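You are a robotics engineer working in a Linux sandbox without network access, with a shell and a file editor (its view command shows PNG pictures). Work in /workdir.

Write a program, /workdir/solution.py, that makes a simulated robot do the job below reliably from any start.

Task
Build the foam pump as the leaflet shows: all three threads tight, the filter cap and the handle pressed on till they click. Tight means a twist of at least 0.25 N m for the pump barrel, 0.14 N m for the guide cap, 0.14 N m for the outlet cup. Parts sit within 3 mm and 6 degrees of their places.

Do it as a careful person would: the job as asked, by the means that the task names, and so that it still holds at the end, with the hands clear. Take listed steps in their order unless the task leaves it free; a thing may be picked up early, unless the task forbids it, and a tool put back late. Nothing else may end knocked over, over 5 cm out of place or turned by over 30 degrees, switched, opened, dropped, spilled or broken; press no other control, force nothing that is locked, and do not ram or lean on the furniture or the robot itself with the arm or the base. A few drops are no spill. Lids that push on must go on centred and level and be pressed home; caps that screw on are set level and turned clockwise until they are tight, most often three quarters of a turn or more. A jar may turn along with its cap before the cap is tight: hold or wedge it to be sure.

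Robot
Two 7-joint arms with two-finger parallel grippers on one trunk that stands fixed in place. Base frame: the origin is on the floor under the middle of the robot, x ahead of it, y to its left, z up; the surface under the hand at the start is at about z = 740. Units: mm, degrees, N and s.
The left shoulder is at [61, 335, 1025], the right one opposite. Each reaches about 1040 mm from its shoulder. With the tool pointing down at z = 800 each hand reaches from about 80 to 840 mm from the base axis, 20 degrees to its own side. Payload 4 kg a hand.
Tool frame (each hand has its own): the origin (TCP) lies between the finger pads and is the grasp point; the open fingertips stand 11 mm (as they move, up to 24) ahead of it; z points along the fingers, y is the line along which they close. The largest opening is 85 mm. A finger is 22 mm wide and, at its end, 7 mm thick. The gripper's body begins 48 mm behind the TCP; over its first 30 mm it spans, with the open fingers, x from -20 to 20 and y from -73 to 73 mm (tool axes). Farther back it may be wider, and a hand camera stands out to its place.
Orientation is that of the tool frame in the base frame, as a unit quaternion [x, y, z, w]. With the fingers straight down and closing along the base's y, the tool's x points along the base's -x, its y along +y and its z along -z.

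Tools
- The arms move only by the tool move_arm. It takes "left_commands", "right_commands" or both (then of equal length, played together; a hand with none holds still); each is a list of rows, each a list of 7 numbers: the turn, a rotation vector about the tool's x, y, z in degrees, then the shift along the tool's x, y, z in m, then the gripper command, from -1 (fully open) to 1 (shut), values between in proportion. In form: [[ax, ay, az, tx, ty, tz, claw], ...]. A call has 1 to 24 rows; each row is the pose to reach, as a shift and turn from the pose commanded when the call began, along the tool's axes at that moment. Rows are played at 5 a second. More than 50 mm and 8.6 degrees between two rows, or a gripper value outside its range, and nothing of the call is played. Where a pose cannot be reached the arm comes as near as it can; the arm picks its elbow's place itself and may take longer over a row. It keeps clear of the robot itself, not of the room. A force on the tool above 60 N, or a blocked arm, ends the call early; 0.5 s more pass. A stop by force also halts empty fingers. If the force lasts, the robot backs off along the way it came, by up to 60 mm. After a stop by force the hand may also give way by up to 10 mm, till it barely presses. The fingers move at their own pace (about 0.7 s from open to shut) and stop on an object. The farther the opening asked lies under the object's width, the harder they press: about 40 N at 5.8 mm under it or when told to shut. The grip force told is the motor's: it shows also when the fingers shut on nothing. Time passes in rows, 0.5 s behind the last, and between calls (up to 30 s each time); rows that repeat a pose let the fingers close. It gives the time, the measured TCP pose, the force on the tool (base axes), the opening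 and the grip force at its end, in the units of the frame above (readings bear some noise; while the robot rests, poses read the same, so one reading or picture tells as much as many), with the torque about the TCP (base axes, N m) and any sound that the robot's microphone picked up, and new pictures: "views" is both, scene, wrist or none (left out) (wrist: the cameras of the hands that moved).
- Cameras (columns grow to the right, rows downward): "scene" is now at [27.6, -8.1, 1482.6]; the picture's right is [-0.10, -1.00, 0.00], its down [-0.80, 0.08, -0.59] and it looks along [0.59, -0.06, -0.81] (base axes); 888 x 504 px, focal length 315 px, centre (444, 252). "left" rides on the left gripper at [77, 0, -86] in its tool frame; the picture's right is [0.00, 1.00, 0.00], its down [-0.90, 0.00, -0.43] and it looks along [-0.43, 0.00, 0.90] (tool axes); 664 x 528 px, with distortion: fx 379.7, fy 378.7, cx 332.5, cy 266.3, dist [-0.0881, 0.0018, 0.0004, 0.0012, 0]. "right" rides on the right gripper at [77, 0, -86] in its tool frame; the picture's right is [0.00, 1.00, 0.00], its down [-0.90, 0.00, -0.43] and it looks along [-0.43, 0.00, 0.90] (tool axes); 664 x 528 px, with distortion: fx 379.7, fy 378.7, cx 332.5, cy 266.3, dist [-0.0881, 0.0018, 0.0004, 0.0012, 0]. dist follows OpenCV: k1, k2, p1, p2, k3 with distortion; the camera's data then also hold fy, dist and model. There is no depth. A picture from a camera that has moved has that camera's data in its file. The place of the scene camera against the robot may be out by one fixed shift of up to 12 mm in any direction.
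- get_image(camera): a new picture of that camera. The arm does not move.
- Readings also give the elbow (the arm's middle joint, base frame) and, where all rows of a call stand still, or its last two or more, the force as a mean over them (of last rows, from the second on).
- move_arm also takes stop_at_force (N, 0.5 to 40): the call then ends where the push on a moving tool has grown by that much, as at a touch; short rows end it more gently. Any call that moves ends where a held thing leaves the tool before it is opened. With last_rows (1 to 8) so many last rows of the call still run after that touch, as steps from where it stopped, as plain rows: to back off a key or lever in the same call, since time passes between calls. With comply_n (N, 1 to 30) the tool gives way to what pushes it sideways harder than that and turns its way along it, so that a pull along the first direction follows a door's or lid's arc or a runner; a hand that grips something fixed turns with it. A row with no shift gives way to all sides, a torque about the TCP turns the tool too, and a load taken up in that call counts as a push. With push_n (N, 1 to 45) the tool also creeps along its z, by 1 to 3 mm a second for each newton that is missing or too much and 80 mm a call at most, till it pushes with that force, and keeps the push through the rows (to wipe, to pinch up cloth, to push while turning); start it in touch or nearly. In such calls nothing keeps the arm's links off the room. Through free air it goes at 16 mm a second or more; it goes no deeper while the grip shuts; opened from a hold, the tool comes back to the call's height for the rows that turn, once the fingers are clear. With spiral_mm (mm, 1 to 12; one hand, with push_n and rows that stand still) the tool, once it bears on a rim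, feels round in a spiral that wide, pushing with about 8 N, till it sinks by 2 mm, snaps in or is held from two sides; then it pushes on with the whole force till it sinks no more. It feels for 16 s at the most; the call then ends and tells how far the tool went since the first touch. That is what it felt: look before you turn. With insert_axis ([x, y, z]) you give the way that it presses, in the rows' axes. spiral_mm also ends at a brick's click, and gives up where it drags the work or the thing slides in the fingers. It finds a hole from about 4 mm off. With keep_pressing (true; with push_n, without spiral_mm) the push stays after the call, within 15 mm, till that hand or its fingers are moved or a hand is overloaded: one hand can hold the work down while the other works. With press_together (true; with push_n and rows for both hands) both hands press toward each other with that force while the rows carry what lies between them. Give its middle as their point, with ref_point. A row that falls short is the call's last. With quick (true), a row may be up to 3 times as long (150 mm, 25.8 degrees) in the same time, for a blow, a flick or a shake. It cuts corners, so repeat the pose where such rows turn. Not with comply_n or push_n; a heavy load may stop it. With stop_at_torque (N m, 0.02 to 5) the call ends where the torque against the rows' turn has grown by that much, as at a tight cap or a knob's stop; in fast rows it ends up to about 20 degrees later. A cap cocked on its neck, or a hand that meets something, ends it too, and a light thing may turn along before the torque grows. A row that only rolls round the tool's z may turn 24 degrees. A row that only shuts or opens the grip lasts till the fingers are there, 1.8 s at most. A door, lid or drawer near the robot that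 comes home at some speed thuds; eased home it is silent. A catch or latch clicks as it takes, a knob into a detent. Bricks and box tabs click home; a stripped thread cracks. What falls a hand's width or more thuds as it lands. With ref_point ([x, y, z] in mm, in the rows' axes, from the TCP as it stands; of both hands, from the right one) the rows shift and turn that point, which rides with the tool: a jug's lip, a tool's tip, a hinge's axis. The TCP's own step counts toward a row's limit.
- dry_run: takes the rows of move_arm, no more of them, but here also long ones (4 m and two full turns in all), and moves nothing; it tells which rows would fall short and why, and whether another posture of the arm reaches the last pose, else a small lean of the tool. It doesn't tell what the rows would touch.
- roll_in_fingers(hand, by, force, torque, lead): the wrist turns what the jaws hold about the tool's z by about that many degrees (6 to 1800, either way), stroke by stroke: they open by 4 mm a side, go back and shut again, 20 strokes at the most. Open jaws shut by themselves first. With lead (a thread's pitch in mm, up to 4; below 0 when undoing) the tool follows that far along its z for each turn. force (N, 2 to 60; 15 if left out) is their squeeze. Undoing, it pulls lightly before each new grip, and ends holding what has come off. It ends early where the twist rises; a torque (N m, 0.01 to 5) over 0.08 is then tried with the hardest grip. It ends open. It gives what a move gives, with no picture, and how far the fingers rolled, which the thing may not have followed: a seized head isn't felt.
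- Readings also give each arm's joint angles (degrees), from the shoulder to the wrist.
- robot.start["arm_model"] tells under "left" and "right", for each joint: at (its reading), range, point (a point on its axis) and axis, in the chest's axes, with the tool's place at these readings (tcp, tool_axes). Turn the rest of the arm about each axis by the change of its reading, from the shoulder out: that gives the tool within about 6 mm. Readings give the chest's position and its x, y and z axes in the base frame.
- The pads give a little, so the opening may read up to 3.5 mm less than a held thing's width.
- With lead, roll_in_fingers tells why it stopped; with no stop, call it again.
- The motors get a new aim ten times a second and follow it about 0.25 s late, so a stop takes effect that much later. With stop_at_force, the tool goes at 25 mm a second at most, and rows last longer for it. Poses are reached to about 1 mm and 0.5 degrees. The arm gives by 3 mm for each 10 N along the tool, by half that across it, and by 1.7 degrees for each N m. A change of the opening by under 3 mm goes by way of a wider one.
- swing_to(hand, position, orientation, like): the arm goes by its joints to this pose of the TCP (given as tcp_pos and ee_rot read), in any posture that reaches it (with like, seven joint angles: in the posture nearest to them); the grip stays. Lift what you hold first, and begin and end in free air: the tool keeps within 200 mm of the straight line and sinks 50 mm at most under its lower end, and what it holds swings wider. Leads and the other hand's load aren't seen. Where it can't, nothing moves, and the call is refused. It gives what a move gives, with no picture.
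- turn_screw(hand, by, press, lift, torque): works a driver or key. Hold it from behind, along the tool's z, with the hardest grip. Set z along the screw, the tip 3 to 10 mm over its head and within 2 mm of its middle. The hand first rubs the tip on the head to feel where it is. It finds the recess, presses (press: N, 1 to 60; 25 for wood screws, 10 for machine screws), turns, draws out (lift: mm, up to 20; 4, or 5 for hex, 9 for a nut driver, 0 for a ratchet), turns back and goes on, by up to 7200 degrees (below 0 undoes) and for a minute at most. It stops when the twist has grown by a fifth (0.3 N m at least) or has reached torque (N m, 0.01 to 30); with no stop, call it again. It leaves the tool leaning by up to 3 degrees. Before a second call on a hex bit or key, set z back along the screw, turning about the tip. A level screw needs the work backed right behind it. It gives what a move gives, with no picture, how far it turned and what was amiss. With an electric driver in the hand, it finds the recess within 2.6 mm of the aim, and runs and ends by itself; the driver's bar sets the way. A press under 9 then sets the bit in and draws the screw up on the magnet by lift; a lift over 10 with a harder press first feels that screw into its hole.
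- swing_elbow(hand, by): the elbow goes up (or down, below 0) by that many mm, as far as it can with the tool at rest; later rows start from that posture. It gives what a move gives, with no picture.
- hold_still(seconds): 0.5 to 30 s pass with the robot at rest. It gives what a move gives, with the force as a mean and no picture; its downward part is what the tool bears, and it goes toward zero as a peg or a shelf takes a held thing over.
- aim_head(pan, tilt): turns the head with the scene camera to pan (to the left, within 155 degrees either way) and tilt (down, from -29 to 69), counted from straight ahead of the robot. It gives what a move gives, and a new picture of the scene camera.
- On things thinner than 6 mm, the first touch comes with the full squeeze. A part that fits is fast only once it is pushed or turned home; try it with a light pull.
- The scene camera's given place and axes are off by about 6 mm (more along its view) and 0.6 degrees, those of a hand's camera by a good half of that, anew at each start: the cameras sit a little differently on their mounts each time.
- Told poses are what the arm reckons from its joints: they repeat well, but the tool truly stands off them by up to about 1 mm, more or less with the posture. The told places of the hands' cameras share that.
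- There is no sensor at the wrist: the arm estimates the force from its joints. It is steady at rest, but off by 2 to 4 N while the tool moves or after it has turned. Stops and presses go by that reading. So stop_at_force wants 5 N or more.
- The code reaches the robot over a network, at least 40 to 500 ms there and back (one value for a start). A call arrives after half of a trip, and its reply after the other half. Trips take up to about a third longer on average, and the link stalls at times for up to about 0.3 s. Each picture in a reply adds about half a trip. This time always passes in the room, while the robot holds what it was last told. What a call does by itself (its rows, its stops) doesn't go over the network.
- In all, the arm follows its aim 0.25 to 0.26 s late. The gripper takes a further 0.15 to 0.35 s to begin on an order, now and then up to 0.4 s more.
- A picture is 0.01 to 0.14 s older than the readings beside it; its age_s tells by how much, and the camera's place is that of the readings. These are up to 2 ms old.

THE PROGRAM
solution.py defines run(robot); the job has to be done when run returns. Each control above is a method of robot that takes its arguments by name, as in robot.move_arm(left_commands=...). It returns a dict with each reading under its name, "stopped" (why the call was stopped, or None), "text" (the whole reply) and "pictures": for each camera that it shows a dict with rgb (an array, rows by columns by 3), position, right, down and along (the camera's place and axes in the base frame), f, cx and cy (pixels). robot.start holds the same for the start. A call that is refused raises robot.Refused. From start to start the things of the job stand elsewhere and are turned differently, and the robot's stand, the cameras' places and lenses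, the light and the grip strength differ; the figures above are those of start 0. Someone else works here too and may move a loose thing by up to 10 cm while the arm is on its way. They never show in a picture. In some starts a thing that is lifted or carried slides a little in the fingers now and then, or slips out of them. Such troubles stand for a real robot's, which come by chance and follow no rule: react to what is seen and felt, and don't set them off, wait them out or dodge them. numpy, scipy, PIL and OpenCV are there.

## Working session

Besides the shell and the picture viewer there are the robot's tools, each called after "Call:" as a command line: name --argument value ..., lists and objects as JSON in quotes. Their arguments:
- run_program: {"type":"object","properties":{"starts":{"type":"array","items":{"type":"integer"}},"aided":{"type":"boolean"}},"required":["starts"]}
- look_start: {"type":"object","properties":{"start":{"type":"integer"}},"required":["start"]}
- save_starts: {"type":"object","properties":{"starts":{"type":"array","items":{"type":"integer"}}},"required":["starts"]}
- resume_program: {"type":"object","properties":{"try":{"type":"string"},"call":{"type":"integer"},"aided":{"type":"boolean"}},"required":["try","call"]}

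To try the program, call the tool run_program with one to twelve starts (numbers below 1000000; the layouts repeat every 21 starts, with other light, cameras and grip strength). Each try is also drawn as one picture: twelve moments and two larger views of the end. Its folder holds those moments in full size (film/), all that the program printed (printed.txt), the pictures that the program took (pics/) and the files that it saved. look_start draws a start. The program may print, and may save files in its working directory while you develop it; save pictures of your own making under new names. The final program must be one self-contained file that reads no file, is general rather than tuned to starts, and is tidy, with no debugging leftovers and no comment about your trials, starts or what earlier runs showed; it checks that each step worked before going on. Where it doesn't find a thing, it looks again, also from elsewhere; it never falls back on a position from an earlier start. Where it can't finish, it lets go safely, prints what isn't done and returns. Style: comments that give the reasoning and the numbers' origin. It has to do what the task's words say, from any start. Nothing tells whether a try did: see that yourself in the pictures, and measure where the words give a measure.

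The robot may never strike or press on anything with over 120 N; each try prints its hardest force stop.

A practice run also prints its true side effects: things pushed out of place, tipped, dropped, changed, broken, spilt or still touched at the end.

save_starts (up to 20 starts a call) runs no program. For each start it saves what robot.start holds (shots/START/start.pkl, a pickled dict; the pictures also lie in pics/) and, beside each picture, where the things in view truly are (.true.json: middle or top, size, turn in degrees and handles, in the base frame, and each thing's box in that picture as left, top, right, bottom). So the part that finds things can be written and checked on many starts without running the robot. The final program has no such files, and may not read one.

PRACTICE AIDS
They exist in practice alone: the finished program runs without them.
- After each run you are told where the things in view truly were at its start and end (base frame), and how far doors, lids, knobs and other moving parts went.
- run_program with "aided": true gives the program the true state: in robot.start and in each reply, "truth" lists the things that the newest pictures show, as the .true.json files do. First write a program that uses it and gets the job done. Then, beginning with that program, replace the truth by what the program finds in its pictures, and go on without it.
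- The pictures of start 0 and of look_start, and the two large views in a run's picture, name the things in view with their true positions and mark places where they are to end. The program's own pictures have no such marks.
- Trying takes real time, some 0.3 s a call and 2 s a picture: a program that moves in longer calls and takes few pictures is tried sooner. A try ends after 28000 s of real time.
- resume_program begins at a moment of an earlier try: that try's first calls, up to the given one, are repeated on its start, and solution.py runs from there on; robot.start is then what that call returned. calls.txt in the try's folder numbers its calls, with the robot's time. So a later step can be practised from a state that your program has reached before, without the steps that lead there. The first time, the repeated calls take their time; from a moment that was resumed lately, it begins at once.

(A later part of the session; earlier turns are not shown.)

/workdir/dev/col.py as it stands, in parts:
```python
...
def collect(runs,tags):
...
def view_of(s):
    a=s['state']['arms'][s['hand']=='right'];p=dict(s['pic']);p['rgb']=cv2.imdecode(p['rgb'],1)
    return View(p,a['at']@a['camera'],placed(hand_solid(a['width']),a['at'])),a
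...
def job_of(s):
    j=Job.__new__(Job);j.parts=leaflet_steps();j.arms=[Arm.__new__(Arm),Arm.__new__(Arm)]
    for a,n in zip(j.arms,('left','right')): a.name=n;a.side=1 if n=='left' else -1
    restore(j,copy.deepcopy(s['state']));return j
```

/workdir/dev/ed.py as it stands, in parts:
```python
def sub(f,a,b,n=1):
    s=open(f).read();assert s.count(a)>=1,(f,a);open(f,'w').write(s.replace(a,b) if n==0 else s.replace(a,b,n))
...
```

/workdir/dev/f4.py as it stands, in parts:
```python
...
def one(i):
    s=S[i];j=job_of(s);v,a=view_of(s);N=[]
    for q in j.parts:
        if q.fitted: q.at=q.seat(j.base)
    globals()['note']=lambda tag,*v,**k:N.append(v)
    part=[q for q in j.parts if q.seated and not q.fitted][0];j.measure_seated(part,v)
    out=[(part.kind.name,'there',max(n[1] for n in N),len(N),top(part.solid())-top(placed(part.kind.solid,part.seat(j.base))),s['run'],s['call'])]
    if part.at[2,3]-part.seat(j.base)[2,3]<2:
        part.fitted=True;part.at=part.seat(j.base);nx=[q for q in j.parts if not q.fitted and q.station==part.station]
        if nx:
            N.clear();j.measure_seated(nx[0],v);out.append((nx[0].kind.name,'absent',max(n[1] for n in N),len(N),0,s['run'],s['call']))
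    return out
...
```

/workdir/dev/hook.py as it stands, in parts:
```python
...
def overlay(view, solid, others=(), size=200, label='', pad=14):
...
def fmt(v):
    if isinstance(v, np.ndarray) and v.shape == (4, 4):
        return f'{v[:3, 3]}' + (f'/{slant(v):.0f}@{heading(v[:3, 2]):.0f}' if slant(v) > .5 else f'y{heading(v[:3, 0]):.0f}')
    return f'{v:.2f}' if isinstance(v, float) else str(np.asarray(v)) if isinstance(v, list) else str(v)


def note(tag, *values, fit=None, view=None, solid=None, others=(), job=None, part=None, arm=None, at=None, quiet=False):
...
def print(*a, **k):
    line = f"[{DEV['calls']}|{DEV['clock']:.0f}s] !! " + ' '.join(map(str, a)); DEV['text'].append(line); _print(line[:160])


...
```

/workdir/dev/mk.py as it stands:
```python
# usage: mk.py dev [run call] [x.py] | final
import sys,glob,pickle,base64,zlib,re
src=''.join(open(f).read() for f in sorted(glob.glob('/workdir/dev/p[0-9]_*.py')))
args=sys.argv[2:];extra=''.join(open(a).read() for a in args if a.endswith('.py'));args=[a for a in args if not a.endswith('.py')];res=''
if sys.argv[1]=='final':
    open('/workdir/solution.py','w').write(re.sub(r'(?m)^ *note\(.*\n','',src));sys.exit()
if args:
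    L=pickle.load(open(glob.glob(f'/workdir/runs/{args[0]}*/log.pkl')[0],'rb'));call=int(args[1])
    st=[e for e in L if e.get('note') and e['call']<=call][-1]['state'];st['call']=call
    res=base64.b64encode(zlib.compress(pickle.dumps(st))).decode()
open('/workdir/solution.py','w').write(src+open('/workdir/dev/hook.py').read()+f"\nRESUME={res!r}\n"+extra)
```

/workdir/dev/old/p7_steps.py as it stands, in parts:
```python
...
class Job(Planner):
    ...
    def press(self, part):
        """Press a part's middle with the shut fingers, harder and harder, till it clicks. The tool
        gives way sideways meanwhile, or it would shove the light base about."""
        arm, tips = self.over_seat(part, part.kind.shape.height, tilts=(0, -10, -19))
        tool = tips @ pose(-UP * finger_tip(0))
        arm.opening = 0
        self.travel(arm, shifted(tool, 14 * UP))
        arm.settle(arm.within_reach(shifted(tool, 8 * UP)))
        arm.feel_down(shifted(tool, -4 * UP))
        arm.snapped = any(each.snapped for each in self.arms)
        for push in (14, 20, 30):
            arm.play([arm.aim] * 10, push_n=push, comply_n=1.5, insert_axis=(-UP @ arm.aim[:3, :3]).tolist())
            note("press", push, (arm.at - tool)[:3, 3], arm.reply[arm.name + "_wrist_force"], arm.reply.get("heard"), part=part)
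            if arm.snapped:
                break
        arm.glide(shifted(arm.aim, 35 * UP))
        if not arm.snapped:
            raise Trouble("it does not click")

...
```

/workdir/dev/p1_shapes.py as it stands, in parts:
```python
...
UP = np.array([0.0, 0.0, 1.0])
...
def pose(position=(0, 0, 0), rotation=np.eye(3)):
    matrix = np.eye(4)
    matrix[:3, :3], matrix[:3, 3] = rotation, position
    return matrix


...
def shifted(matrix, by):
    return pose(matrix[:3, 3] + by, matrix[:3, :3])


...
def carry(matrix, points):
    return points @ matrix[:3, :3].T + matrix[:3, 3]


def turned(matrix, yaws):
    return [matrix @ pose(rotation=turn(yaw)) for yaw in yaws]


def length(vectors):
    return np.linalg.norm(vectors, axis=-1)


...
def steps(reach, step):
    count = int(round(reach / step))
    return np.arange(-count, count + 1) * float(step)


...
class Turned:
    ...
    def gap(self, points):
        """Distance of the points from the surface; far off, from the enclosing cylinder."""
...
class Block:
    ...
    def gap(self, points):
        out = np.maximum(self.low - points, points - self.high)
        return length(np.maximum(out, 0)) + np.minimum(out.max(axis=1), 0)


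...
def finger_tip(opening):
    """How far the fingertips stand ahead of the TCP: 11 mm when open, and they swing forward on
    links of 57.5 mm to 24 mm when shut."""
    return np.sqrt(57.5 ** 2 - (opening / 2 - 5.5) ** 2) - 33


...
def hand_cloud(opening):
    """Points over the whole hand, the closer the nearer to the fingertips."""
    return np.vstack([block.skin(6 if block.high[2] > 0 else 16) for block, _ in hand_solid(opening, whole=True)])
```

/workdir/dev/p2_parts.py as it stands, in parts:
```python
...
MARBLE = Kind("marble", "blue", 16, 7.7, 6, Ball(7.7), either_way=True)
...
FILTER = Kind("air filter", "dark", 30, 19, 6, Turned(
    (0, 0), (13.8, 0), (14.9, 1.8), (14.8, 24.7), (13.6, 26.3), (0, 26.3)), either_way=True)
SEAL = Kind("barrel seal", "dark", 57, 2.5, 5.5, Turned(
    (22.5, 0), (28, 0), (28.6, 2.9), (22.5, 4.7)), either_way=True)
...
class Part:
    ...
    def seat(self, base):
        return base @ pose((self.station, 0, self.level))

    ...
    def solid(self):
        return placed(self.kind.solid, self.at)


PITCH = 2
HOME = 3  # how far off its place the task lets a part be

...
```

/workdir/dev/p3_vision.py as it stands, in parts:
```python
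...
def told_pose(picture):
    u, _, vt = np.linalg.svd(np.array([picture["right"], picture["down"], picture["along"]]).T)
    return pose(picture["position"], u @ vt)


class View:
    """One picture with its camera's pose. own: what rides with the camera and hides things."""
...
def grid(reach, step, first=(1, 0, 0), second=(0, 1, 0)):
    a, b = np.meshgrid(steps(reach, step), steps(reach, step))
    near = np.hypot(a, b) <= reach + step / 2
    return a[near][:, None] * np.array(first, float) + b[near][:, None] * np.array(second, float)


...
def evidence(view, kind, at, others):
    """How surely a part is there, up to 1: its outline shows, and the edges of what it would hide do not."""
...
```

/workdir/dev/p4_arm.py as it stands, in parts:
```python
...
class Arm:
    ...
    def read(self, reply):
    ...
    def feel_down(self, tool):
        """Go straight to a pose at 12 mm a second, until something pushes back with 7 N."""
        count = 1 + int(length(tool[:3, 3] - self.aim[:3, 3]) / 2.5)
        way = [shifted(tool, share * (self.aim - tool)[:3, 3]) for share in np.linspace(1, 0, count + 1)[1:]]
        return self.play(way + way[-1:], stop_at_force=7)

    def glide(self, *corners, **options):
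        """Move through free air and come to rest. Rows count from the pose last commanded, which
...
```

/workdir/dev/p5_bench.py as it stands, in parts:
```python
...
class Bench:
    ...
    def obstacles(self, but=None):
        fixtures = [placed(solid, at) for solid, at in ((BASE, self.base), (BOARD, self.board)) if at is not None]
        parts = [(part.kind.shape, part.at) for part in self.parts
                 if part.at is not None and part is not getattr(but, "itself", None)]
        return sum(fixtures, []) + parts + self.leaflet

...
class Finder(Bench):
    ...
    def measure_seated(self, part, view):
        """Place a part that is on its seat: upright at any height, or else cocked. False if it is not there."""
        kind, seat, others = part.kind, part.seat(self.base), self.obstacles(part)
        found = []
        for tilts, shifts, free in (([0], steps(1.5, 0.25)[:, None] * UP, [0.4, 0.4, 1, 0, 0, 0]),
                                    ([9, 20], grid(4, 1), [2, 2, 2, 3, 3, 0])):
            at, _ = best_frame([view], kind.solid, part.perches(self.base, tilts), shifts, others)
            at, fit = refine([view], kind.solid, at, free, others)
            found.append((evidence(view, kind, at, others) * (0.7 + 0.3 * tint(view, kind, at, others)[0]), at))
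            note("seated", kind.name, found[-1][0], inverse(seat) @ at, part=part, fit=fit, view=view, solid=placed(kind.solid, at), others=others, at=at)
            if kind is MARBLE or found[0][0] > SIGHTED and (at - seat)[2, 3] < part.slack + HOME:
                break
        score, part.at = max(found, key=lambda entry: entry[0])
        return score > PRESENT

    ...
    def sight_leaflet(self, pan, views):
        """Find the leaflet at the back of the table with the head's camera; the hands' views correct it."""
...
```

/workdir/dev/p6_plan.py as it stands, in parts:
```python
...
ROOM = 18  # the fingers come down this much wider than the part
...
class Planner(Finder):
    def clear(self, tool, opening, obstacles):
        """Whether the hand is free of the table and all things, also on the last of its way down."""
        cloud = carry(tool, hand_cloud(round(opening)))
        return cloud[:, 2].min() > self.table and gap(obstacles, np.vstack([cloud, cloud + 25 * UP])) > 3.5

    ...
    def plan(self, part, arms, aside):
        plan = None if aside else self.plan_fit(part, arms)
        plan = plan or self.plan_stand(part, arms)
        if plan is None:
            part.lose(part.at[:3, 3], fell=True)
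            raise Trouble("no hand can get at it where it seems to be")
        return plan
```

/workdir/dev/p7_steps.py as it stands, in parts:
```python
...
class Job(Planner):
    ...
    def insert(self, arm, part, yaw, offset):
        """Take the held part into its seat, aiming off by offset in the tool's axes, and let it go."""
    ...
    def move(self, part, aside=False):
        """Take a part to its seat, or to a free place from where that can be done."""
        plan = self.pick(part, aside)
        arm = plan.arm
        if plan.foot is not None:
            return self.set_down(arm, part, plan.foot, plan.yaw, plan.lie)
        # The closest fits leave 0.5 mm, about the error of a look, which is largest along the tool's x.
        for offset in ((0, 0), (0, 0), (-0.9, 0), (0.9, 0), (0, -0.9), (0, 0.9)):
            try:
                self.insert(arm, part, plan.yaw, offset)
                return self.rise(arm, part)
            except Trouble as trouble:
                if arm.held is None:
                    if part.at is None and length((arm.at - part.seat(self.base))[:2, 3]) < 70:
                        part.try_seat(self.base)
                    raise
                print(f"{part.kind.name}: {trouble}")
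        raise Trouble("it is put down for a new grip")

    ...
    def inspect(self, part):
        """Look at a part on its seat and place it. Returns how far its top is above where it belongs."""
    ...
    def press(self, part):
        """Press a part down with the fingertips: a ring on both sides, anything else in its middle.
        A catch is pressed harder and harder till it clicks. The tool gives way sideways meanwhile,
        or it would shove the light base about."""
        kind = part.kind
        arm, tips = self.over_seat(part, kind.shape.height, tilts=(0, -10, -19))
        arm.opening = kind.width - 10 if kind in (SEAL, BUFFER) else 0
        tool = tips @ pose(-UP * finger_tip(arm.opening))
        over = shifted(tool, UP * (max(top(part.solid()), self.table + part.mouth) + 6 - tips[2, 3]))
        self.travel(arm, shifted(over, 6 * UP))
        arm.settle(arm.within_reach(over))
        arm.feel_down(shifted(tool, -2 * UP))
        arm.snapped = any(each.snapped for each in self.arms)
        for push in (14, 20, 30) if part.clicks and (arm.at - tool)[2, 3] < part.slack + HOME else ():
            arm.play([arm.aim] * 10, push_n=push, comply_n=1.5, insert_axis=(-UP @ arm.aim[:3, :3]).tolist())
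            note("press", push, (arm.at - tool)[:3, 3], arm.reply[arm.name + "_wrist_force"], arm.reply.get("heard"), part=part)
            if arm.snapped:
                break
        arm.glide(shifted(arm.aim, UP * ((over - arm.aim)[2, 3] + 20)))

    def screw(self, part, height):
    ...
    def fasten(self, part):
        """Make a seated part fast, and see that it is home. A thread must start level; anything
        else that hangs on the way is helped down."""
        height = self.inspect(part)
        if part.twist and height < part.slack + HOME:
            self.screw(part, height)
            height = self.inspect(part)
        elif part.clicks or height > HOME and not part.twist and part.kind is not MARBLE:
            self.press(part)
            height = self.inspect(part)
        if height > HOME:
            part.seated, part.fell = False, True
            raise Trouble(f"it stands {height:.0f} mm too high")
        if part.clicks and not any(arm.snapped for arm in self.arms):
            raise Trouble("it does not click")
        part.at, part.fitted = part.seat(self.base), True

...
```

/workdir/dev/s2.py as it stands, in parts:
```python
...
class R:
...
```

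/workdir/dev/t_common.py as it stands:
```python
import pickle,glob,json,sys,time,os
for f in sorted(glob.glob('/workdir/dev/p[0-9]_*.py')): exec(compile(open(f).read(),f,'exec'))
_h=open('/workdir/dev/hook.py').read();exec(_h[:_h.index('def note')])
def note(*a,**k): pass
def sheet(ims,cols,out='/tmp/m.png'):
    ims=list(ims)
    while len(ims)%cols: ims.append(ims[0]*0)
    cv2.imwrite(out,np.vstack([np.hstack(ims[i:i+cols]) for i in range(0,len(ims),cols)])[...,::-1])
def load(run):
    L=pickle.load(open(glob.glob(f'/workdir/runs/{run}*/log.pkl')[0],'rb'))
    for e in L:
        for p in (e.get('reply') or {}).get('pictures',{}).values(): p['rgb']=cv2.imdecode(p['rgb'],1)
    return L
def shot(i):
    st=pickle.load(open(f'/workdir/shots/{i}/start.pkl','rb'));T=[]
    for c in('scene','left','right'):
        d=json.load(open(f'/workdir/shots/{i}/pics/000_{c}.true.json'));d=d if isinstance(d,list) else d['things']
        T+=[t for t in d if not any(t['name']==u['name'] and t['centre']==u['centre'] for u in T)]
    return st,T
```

```bash
cd /workdir/dev; sed -i "s/    globals()\['note'\]=lambda tag,\*v,\*\*k:N.append(v)/    sys.modules['t_common'].note=lambda tag,*v,**k:N.append(v)/" f4.py; timeout 550 python3 f4.py; cat t5.py
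```

```text
('air filter', 'there') 15 [0.52, 0.52, 0.53] 0.6 3 h [-1.3 -0.2  1.8] [12.5 16.8]
('barrel seal', 'absent') 15 [0.63, 0.62, 0.57, 0.57] 0.54
('barrel seal', 'there') 15 [0.7, 0.7, 0.75] 0.82 0 h [-1.3  0.9  2.7] 
('filter cap', 'absent') 12 [0.07, 0.05, 0.03, -0.01] -0.01
('filter cap', 'there') 28 [0.5, 0.51, 0.53] 0.58 1 h [-0.7  0.9  1.7] 
('guide cap', 'absent') 13 [0.1, 0.07, 0.03, 0.02] -0.04
('guide cap', 'there') 28 [0.54, 0.6, 0.61] 0.63 0 h [-0.5 -0.   0.7] [4.7 6.5]
('marble', 'there') 30 [0.72, 0.73, 0.74] 0.77 0 h [-1.5  1.2  2.4] 
('outlet cup', 'absent') 15 [0.26, 0.25, 0.24, 0.24] 0.23
('outlet cup', 'there') 30 [0.6, 0.61, 0.61] 0.63 0 h [-0.8 -0.1  0.9] [5.2 6.7]
('piston', 'absent') 15 [0.29, 0.26, 0.26, 0.26] 0.25
('piston', 'there') 15 [0.51, 0.55, 0.57] 0.6 1 h [-1.3  0.3  3.4] 
('pump barrel', 'absent') 14 [0.06, -0.06, -0.1, -0.11] -0.12
('pump barrel', 'there') 30 [0.59, 0.59, 0.6] 0.63 0 h [-1.4  0.5  1.4] [5.1 7.1]
('pump handle', 'absent') 14 [-0.05, -0.05, -0.05, -0.07] -0.1
('pump handle', 'there') 27 [0.43, 0.46, 0.51] 0.63 2 h [-0.5  0.4  2.1] 
('rubber buffer', 'absent') 14 [0.24, 0.22, 0.22, 0.2] 0.18
('rubber buffer', 'there') 14 [0.54, 0.55, 0.55] 0.58 0 h [-0.6  0.4  1.4] 
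('valve cage', 'absent') 26 [0.27, 0.24, 0.23, 0.22] 0.14
('valve cage', 'there') 30 [0.56, 0.61, 0.61] 0.66 0 h [-0.3  1.1  2. ] 
82.55998110771179
exec(open('s2.py').read().split("if __name__")[0])
for i in range(21):
    b,V,T=world(i);b.__class__=Job;out=[];t0=time.time()
    if i+21<41:
        for p in b.parts:
            if p.at is None:
                c=[t for t in shot(i+21)[1] if t['name']==p.kind.name and all(q.at is None or length(q.at[:2,3]-t['centre'][:2])>5 for q in b.parts)]
                if c: p.at=pose((*c[0]['centre'][:2],c[0]['foot_top_z'][0]))
    p=R(i).start['pictures']['scene'];Finder.sight_leaflet(b,View(p,told_pose(p)),V)
    for p in b.parts:
        if p.at is not None:
            try:
                pl=b.plan(p,b.arms);t=pl.arm.angles(pl.grasp)[1]
                if pl.foot is not None or abs(t)>1: out.append(f"{p.kind.name[-6:]}:{t:.0f}"+('*' if pl.foot is not None else ''))
            except Trouble: out.append(p.kind.name+':NONE')
        p.at=p.seat(b.base);p.fitted=p.seated=True
        if p.twist:
            a,tips=b.over_seat(p,p.kind.grip-p.kind.depth+p.slack)
            if not a.reaches(tips@pose(-UP*finger_tip(p.kind.width))): out.append('NOROLL')
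    print(i,f'{time.time()-t0:.0f}s',*out)
```

```bash
cd /workdir/dev; cat > f5.py <<'E'
from col import *
import t_common
S=[s for s in collect(['018','019','021_start6'],('inspect',))]
T=[];
for s in S:
    j=job_of(s);v,a=view_of(s)
    for q in j.parts:
        if q.fitted: q.at=q.seat(j.base)
    part=[q for q in j.parts if q.seated and not q.fitted][0]
    if part.kind is not FILTER: continue
    N=[];t_common.note=lambda tag,*v,**k:N.append((v,k))
    j.measure_seated(part,v)
    print(s['run'],s['call'],[(round(n[0][1],2),fmt(n[0][2])) for n in N])
    if len(N)>1 or len(T)<2:
        for n in N: T.append(overlay(v,n[1]['solid'],n[1]['others'],size=260,label=f'{n[0][1]:.2f}'))
    part.fitted=True;part.at=part.seat(j.base);nx=j.parts[5];N.clear();j.measure_seated(nx,v)
    if len(T)<12 and s is S[4]: T.append(overlay(v,N[0][1]['solid'],N[0][1]['others'],size=260,label='seal absent'))
sheet(T,4)
E
python3 f5.py
```

```text
018_start14 97 [(np.float64(0.61), '[-0.6 -0.9 -0.4]y0')]
018_start6 93 [(np.float64(0.63), '[-0.5 -0.8  0.2]y-0')]
019_start12 93 [(np.float64(0.55), '[-0.2 -0.2  1.1]y-0')]
019_start20 104 [(np.float64(0.49), '[ 0.6 -0.5  2.2]y-0'), (np.float64(0.53), '[ 2.3  3.2 14.1]/23@-86')]
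019_start3 114 [(np.float64(0.61), '[-0.6 -0.5 -0.8]y0')]
019_start7 94 [(np.float64(0.49), '[-0.1 -0.1  1.6]y-0'), (np.float64(0.52), '[-0.7  1.2 11.1]/10@83')]
021_start60 94 [(np.float64(0.6), '[ 0.3 -0.7  1.4]y0')]
021_start61 92 [(np.float64(0.68), '[-0.2 -0.6 -0. ]y-0')]
021_start62 100 [(np.float64(0.52), '[ 0.4 -0.4  0.2]y-0')]
021_start63 84 [(np.float64(0.59), '[ 0.2 -0.6 -0.8]y-0')]
021_start64 92 [(np.float64(0.49), '[ 0.4  0.6 -0.5]y-0'), (np.float64(0.55), '[-1.2 -1.8 11.9]/10@-119')]
021_start65 112 [(np.float64(0.58), '[-0.9 -0.2 -0.8]y0')]
021_start66 92 [(np.float64(0.63), '[-0.1 -0.4 -0.4]y0')]
021_start67 87 [(np.float64(0.61), '[-0.9 -0.4  1.8]y-0')]
021_start68 99 [(np.float64(0.7), '[-0.5 -0.3 -1.3]y-0')]
```

View /tmp/m.png

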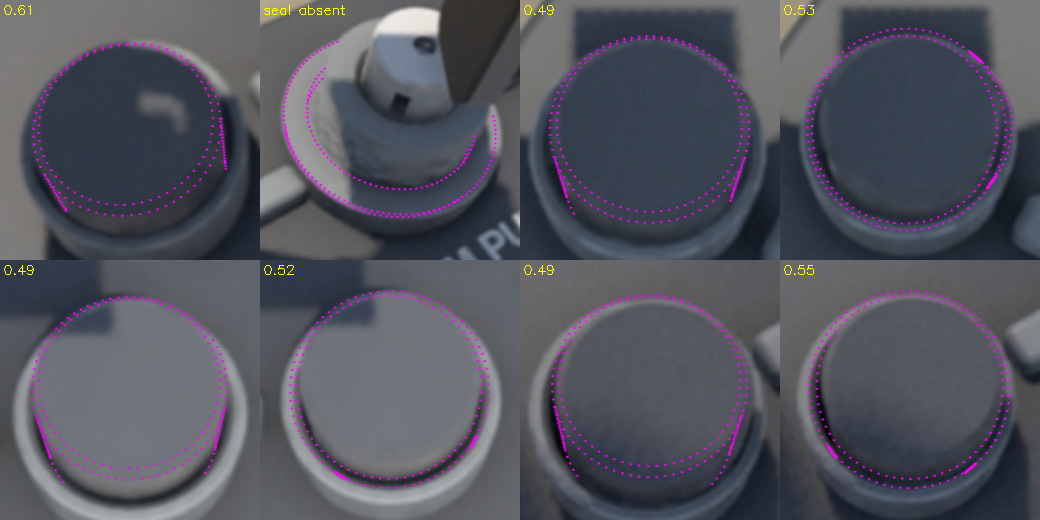

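```bash
cd /workdir/dev; cat > f6.py <<'E'
from col import *
import t_common
S=[s for s in collect(['021_start58'],('inspect',))]
T=[];
for s in S:
    j=job_of(s);v,a=view_of(s)
    for q in j.parts:
        if q.fitted: q.at=q.seat(j.base)
    part=[q for q in j.parts if q.seated and not q.fitted][0]
    if part.kind is not SEAL: continue
    N=[];t_common.note=lambda tag,*v,**k:N.append((v,k))
    j.measure_seated(part,v)
    print(s['run'],s['call'],[(round(n[0][1],2),fmt(n[0][2])) for n in N])
    for n in N: T.append(overlay(v,n[1]['solid'],n[1]['others'],size=260,label=f'{n[0][1]:.2f}'))
sheet(T[:8],4)
E
python3 f6.py
```

```text
021_start58 121 [(np.float64(0.65), '[-0.5 -0.1  3. ]y-0'), (np.float64(0.76), '[-0.1 -0.4 11. ]/11@23')]
```

View /tmp/m.png

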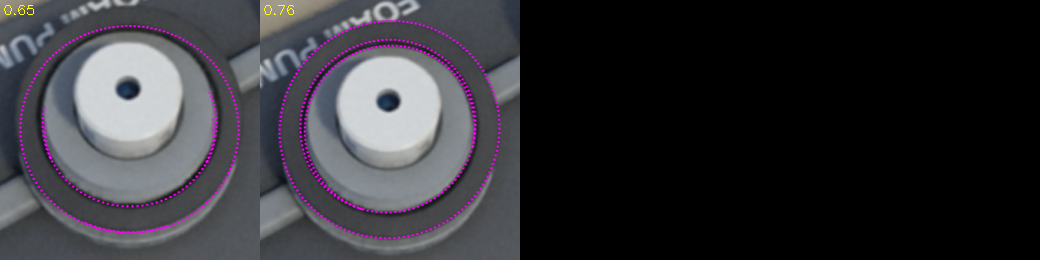

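```bash
cd /workdir/dev; cat ed.py; cat > /tmp/e.py <<'E'
import sys;sys.path.insert(0,'/workdir/dev')
from ed import *
sub('p2_parts.py',"HOME = 3  # how far off its place the task lets a part be","HOME = 3.5  # a look tells a height to about 2.5 mm; what hangs on its way stands 5 mm high or more")
sub('p5_bench.py','''        """Place a part that is on its seat: upright at any height, or else cocked. False if it is not there."""
        kind, seat, others = part.kind, part.seat(self.base), self.obstacles(part)
        found = []
        for tilts, shifts, free in (([0], steps(1.5, 0.25)[:, None] * UP, [0.4, 0.4, 1, 0, 0, 0]),
                                    ([9, 20], grid(4, 1), [2, 2, 2, 3, 3, 0])):
''','''        """Place a part that is on its seat: upright at any height, or else cocked. False if it is not
        there. A cocked outline is free enough to snap to the seat's own rims, so it is marked down."""
        kind, seat, others = part.kind, part.seat(self.base), self.obstacles(part)
        found = []
        for tilts, shifts, free, trust in (([0], steps(1.5, 0.25)[:, None] * UP, [0.4, 0.4, 1, 0, 0, 0], 1),
                                           ([9, 20], grid(4, 1), [2, 2, 2, 3, 3, 0], 0.87)):
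''')
sub('p5_bench.py',"found.append((evidence(view, kind, at, others) * (0.7","found.append((trust * evidence(view, kind, at, others) * (0.7")
sub('p7_steps.py','''        """Press a part down with the fingertips: a ring on both sides, anything else in its middle.
        A catch is pressed harder and harder till it clicks. The tool gives way sideways meanwhile,
        or it would shove the light base about."""''','''        """Press a part down with the fingertips, a ring on both sides and anything else in its middle,
        and feel how high it then stands. A catch is pressed harder and harder till it clicks. The
        tool gives way sideways meanwhile, or it would shove the light base about."""''')
sub('p7_steps.py','''        arm.feel_down(shifted(tool, -2 * UP))
''','''        arm.feel_down(shifted(tool, -4 * UP))
        note("tamp", kind.name, (arm.at - tool)[:3, 3], arm.reply[arm.name + "_wrist_force"], part=part)
''')
sub('p7_steps.py','''        arm.glide(shifted(arm.aim, UP * ((over - arm.aim)[2, 3] + 20)))
''','''        height = (arm.at - tool)[2, 3]
        arm.glide(shifted(arm.aim, UP * ((over - arm.aim)[2, 3] + 20)))
        return height
''')
sub('p7_steps.py','''        """Make a seated part fast, and see that it is home. A thread must start level; anything
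        else that hangs on the way is helped down."""''','''        """Make a seated part fast, and see that it is home. A thread must start level. Anything else
        that hangs on the way is helped down; the seal always, as that hardly shows on a flat ring."""''')
sub('p7_steps.py','''        elif part.clicks or height > HOME and not part.twist and part.kind is not MARBLE:
            self.press(part)
            height = self.inspect(part)
''','''        elif not part.twist and (part.clicks or part.kind is SEAL or height > HOME):
            height = self.press(part)
            self.inspect(part)
''')
sub('p7_steps.py','''                    if part.at is None and length((arm.at - part.seat(self.base))[:2, 3]) < 70:
                        part.try_seat''','''                    # The seal's bare seat looks much like the seal, so that is looked for elsewhere first.
                    near = length((arm.at - part.seat(self.base))[:2, 3]) < 70
                    if part.at is None and near and part.kind is not SEAL:
                        part.try_seat''')
E
python3 /tmp/e.py; cat s2.py | head -30
```

```text
def sub(f,a,b,n=1):
    s=open(f).read();assert s.count(a)>=1,(f,a);open(f,'w').write(s.replace(a,b) if n==0 else s.replace(a,b,n))
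def cut(f,a,b,new):
    s=open(f).read();i=s.index(a);j=s.index(b,i) if b else len(s);open(f,'w').write(s[:i]+new+s[j:])
# offline: candidates for the weak kinds with the rest of the world known
exec(open('t_common.py').read())
KINDS={k.name:k for k in (BARREL,CUP,GUIDE_CAP,FILTER_CAP,HANDLE,SEAL,PISTON,BUFFER,CAGE,MARBLE,FILTER)}
data=pickle.load(open('/tmp/starts.pkl','rb'))
class R:
    def __init__(s,i): s.start=shot(i)[0]
def world(i,without=()):
    V=[View(pic,at@cam,placed(hand_solid(85),at)) for j,h,pic,at,cam,T in data if j==i];T=[d[5] for d in data if d[0]==i][0]
    b=Finder(R(i));by={t['name']:t for t in T};used=[]
    for p in b.parts:
        c=[t for t in T if t['name']==p.kind.name and not any(t is u for u in used)]
        p.true=None
        if c:
            used.append(c[0]);p.true=pose((*c[0]['centre'][:2],c[0]['foot_top_z'][0]))
            if p.kind not in without: p.at=p.true
    t=by['foam pump base'];b.base=pose((*t['centre'][:2],740),turn(t['yaw']))
    if 'parts board' in by and 'barrel seal' in by:
        d=np.subtract(by['parts board']['centre'],by['barrel seal']['centre']);b.board=pose((*by['barrel seal']['centre'][:2],740),turn(np.degrees(np.arctan2(d[1],d[0]))))
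    if 'leaflet' in by:
        t=by['leaflet'];b.leaflet=placed(LEAFLET,pose((*t['centre'][:2],740),turn(t['yaw']+90))@pose((-96.5,0,0)))
    return b,V,T
if __name__=='__main__' and sys.argv[0]=='s2.py':
  k=dict(m=MARBLE,f=FILTER,p=PISTON)[sys.argv[1]];ims=[]
  for i in range(0,41):
    b,V,T=world(i,(k,))
    if i==0: print([t for t in T if t['name']=='leaflet'])
    tr=[p.true[:3,3] for p in b.parts if p.kind is k and p.true is not None]
    c=b.sight(V,k.solid,k.colour,[pose()],b.obstacles())
    bad=[e for e in c if not tr or min(length(e[1][:3,3]-x) for x in tr)>25][:1]
    for s,f in bad:
```

```bash
cd /workdir/dev; grep -h "\] press" ../runs/021_start6*/notes.txt | head -12 | cut -c1-150; python3 - <<'E'
s=open('t5.py').read()
s=s.replace("p=R(i).start['pictures']['scene'];Finder.sight_leaflet(b,View(p,told_pose(p)),V)","b.robot.aim_head=lambda **k:b.robot.start;Finder.sight_leaflet(b,0,V)").replace("b.plan(p,b.arms)","b.plan(p,b.arms,False)")
s=s.replace("            if not a.reaches","            tool=tips@pose(-UP*finger_tip(p.kind.width));out+=['SWEEP '+o.kind.name for o in b.parts if o.at is not None and not o.seated and any(gap(o.solid(),carry(sw,hand_cloud(round(p.kind.width+ROOM))))<8 for sw in turned(tool,range(0,360,15)))]\n            if not a.reaches")
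open('t5.py','w').write(s)
E
timeout 500 python3 t5.py
```

```text
[133|321s] press 14 [ 0.4 -0.2 -2. ] [-1.8  1.4 14.8] snap ERR [0.2 0.6 1.5] z757 t0 y68
[276|924s] press 14 [ 0.8  0.6 -0.4] [ 0.  -0.5 14.8] None ERR [-1.3  0.3  0. ] z908 t0 y-20
[129|315s] press 14 [ 0.2 -0.  -1.1] [-1.   0.8 12.9] None ERR [ 0.1 -0.2  0.7] z758 t0 y95
[281|950s] press 14 [ 0.3 -0.1 -0.3] [-1.3  0.4 13.9] None ERR [ 0.3 -0.2  0.3] z908 t0 y71
[137|304s] press 14 [-0.1 -0.5 -0.6] [-1.1 -0.1 13.4] None ERR [-1.4  0.1  0.4] z758 t0 y-1
[292|954s] press 14 [ 1.   0.1 -0.4] [ 0.5 -0.3 13.6] None ERR [-1.4  1.1  0.7] z908 t0 y-40
[131|296s] press 14 [-0.1  0.5 -2. ] [-0.9  1.5 12.8] snap ERR [-0.5  0.4  1.7] z757 t0 y94
[277|943s] press 14 [ 1.3  0.5 -0.6] [-0.6  1.6 14. ] None ERR [-1.5  2.2  0.5] z907 t0 y-178
[130|325s] press 14 [-0.3 -0.3 -2.1] [-0.6  0.9 14.4] snap ERR [ 0.3 -0.5  1.5] z757 t0 y-57
[268|983s] press 14 [ 2.   0.1 -1.6] [ 0.7 -2.3 14.5] None ERR [-0.9 -0.2  1.6] z907 t1 y-13
[144|344s] press 14 [ 0.7  0.9 -1.6] [-1.6 -0.3 13.5] snap ERR [ 0.6 -0.9  1.3] z757 t0 y-41
[281|969s] press 14 [ 0.3 -0.5 -1.3] [-1.9  0.2 13.8] None ERR [ 1.3 -2.1  1.4] z908 t0 y32
0 1s marble:-10 et cup:-10 barrel:-10 handle:-10
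1 1s er cap:-10 piston:-19 buffer:10
2 1s marble:-10 marble:-10 e cage:-10 e cage:-10 filter:-10 barrel:-10 piston:-10
3 2s marble:-10 e cage:-10 barrel:-27* piston:-10
4 1s marble:-10 e cage:-10 piston:-10 de cap:10
5 2s e cage:-10 filter:-10 er cap:-10 buffer:-10
6 1s er cap:-10 barrel:-10 piston:-10
7 2s marble:-10 filter:-27* barrel:-10 piston:-10
8 2s e cage:-10
9 1s e cage:-10 barrel:10 piston:-10
10 2s e cage:-10 e cage:-10
11 1s marble:-10 filter:-19 barrel:-10 piston:-10
12 1s e cage:-10 barrel:-10 piston:-10
13 1s marble:-10 e cage:-10 filter:-19 er cap:-10 piston:-10 de cap:-10 buffer:-10
14 2s marble:-10 e cage:-10 filter:-10 er cap:-10 barrel:-10 piston:-10 de cap:-10 buffer:-10 handle:-10
15 1s handle:10
16 2s marble:10 filter:19 handle:-10
17 1s e cage:-19 filter:-10 er cap:-10 barrel:-10 buffer:-10 handle:10
18 1s e cage:-10 filter:10 barrel:-10 piston:-10
19 1s e cage:-10 barrel:-10 piston:-19 de cap:-10 handle:-10
20 2s marble:-10 e cage:-27* er cap:-10 piston:-19 de cap:-10 handle:-10
```

```bash
cd /workdir/dev; python3 mk.py dev && python3 -c "import ast;ast.parse(open('/workdir/solution.py').read())"
```

```text
(no output)
```

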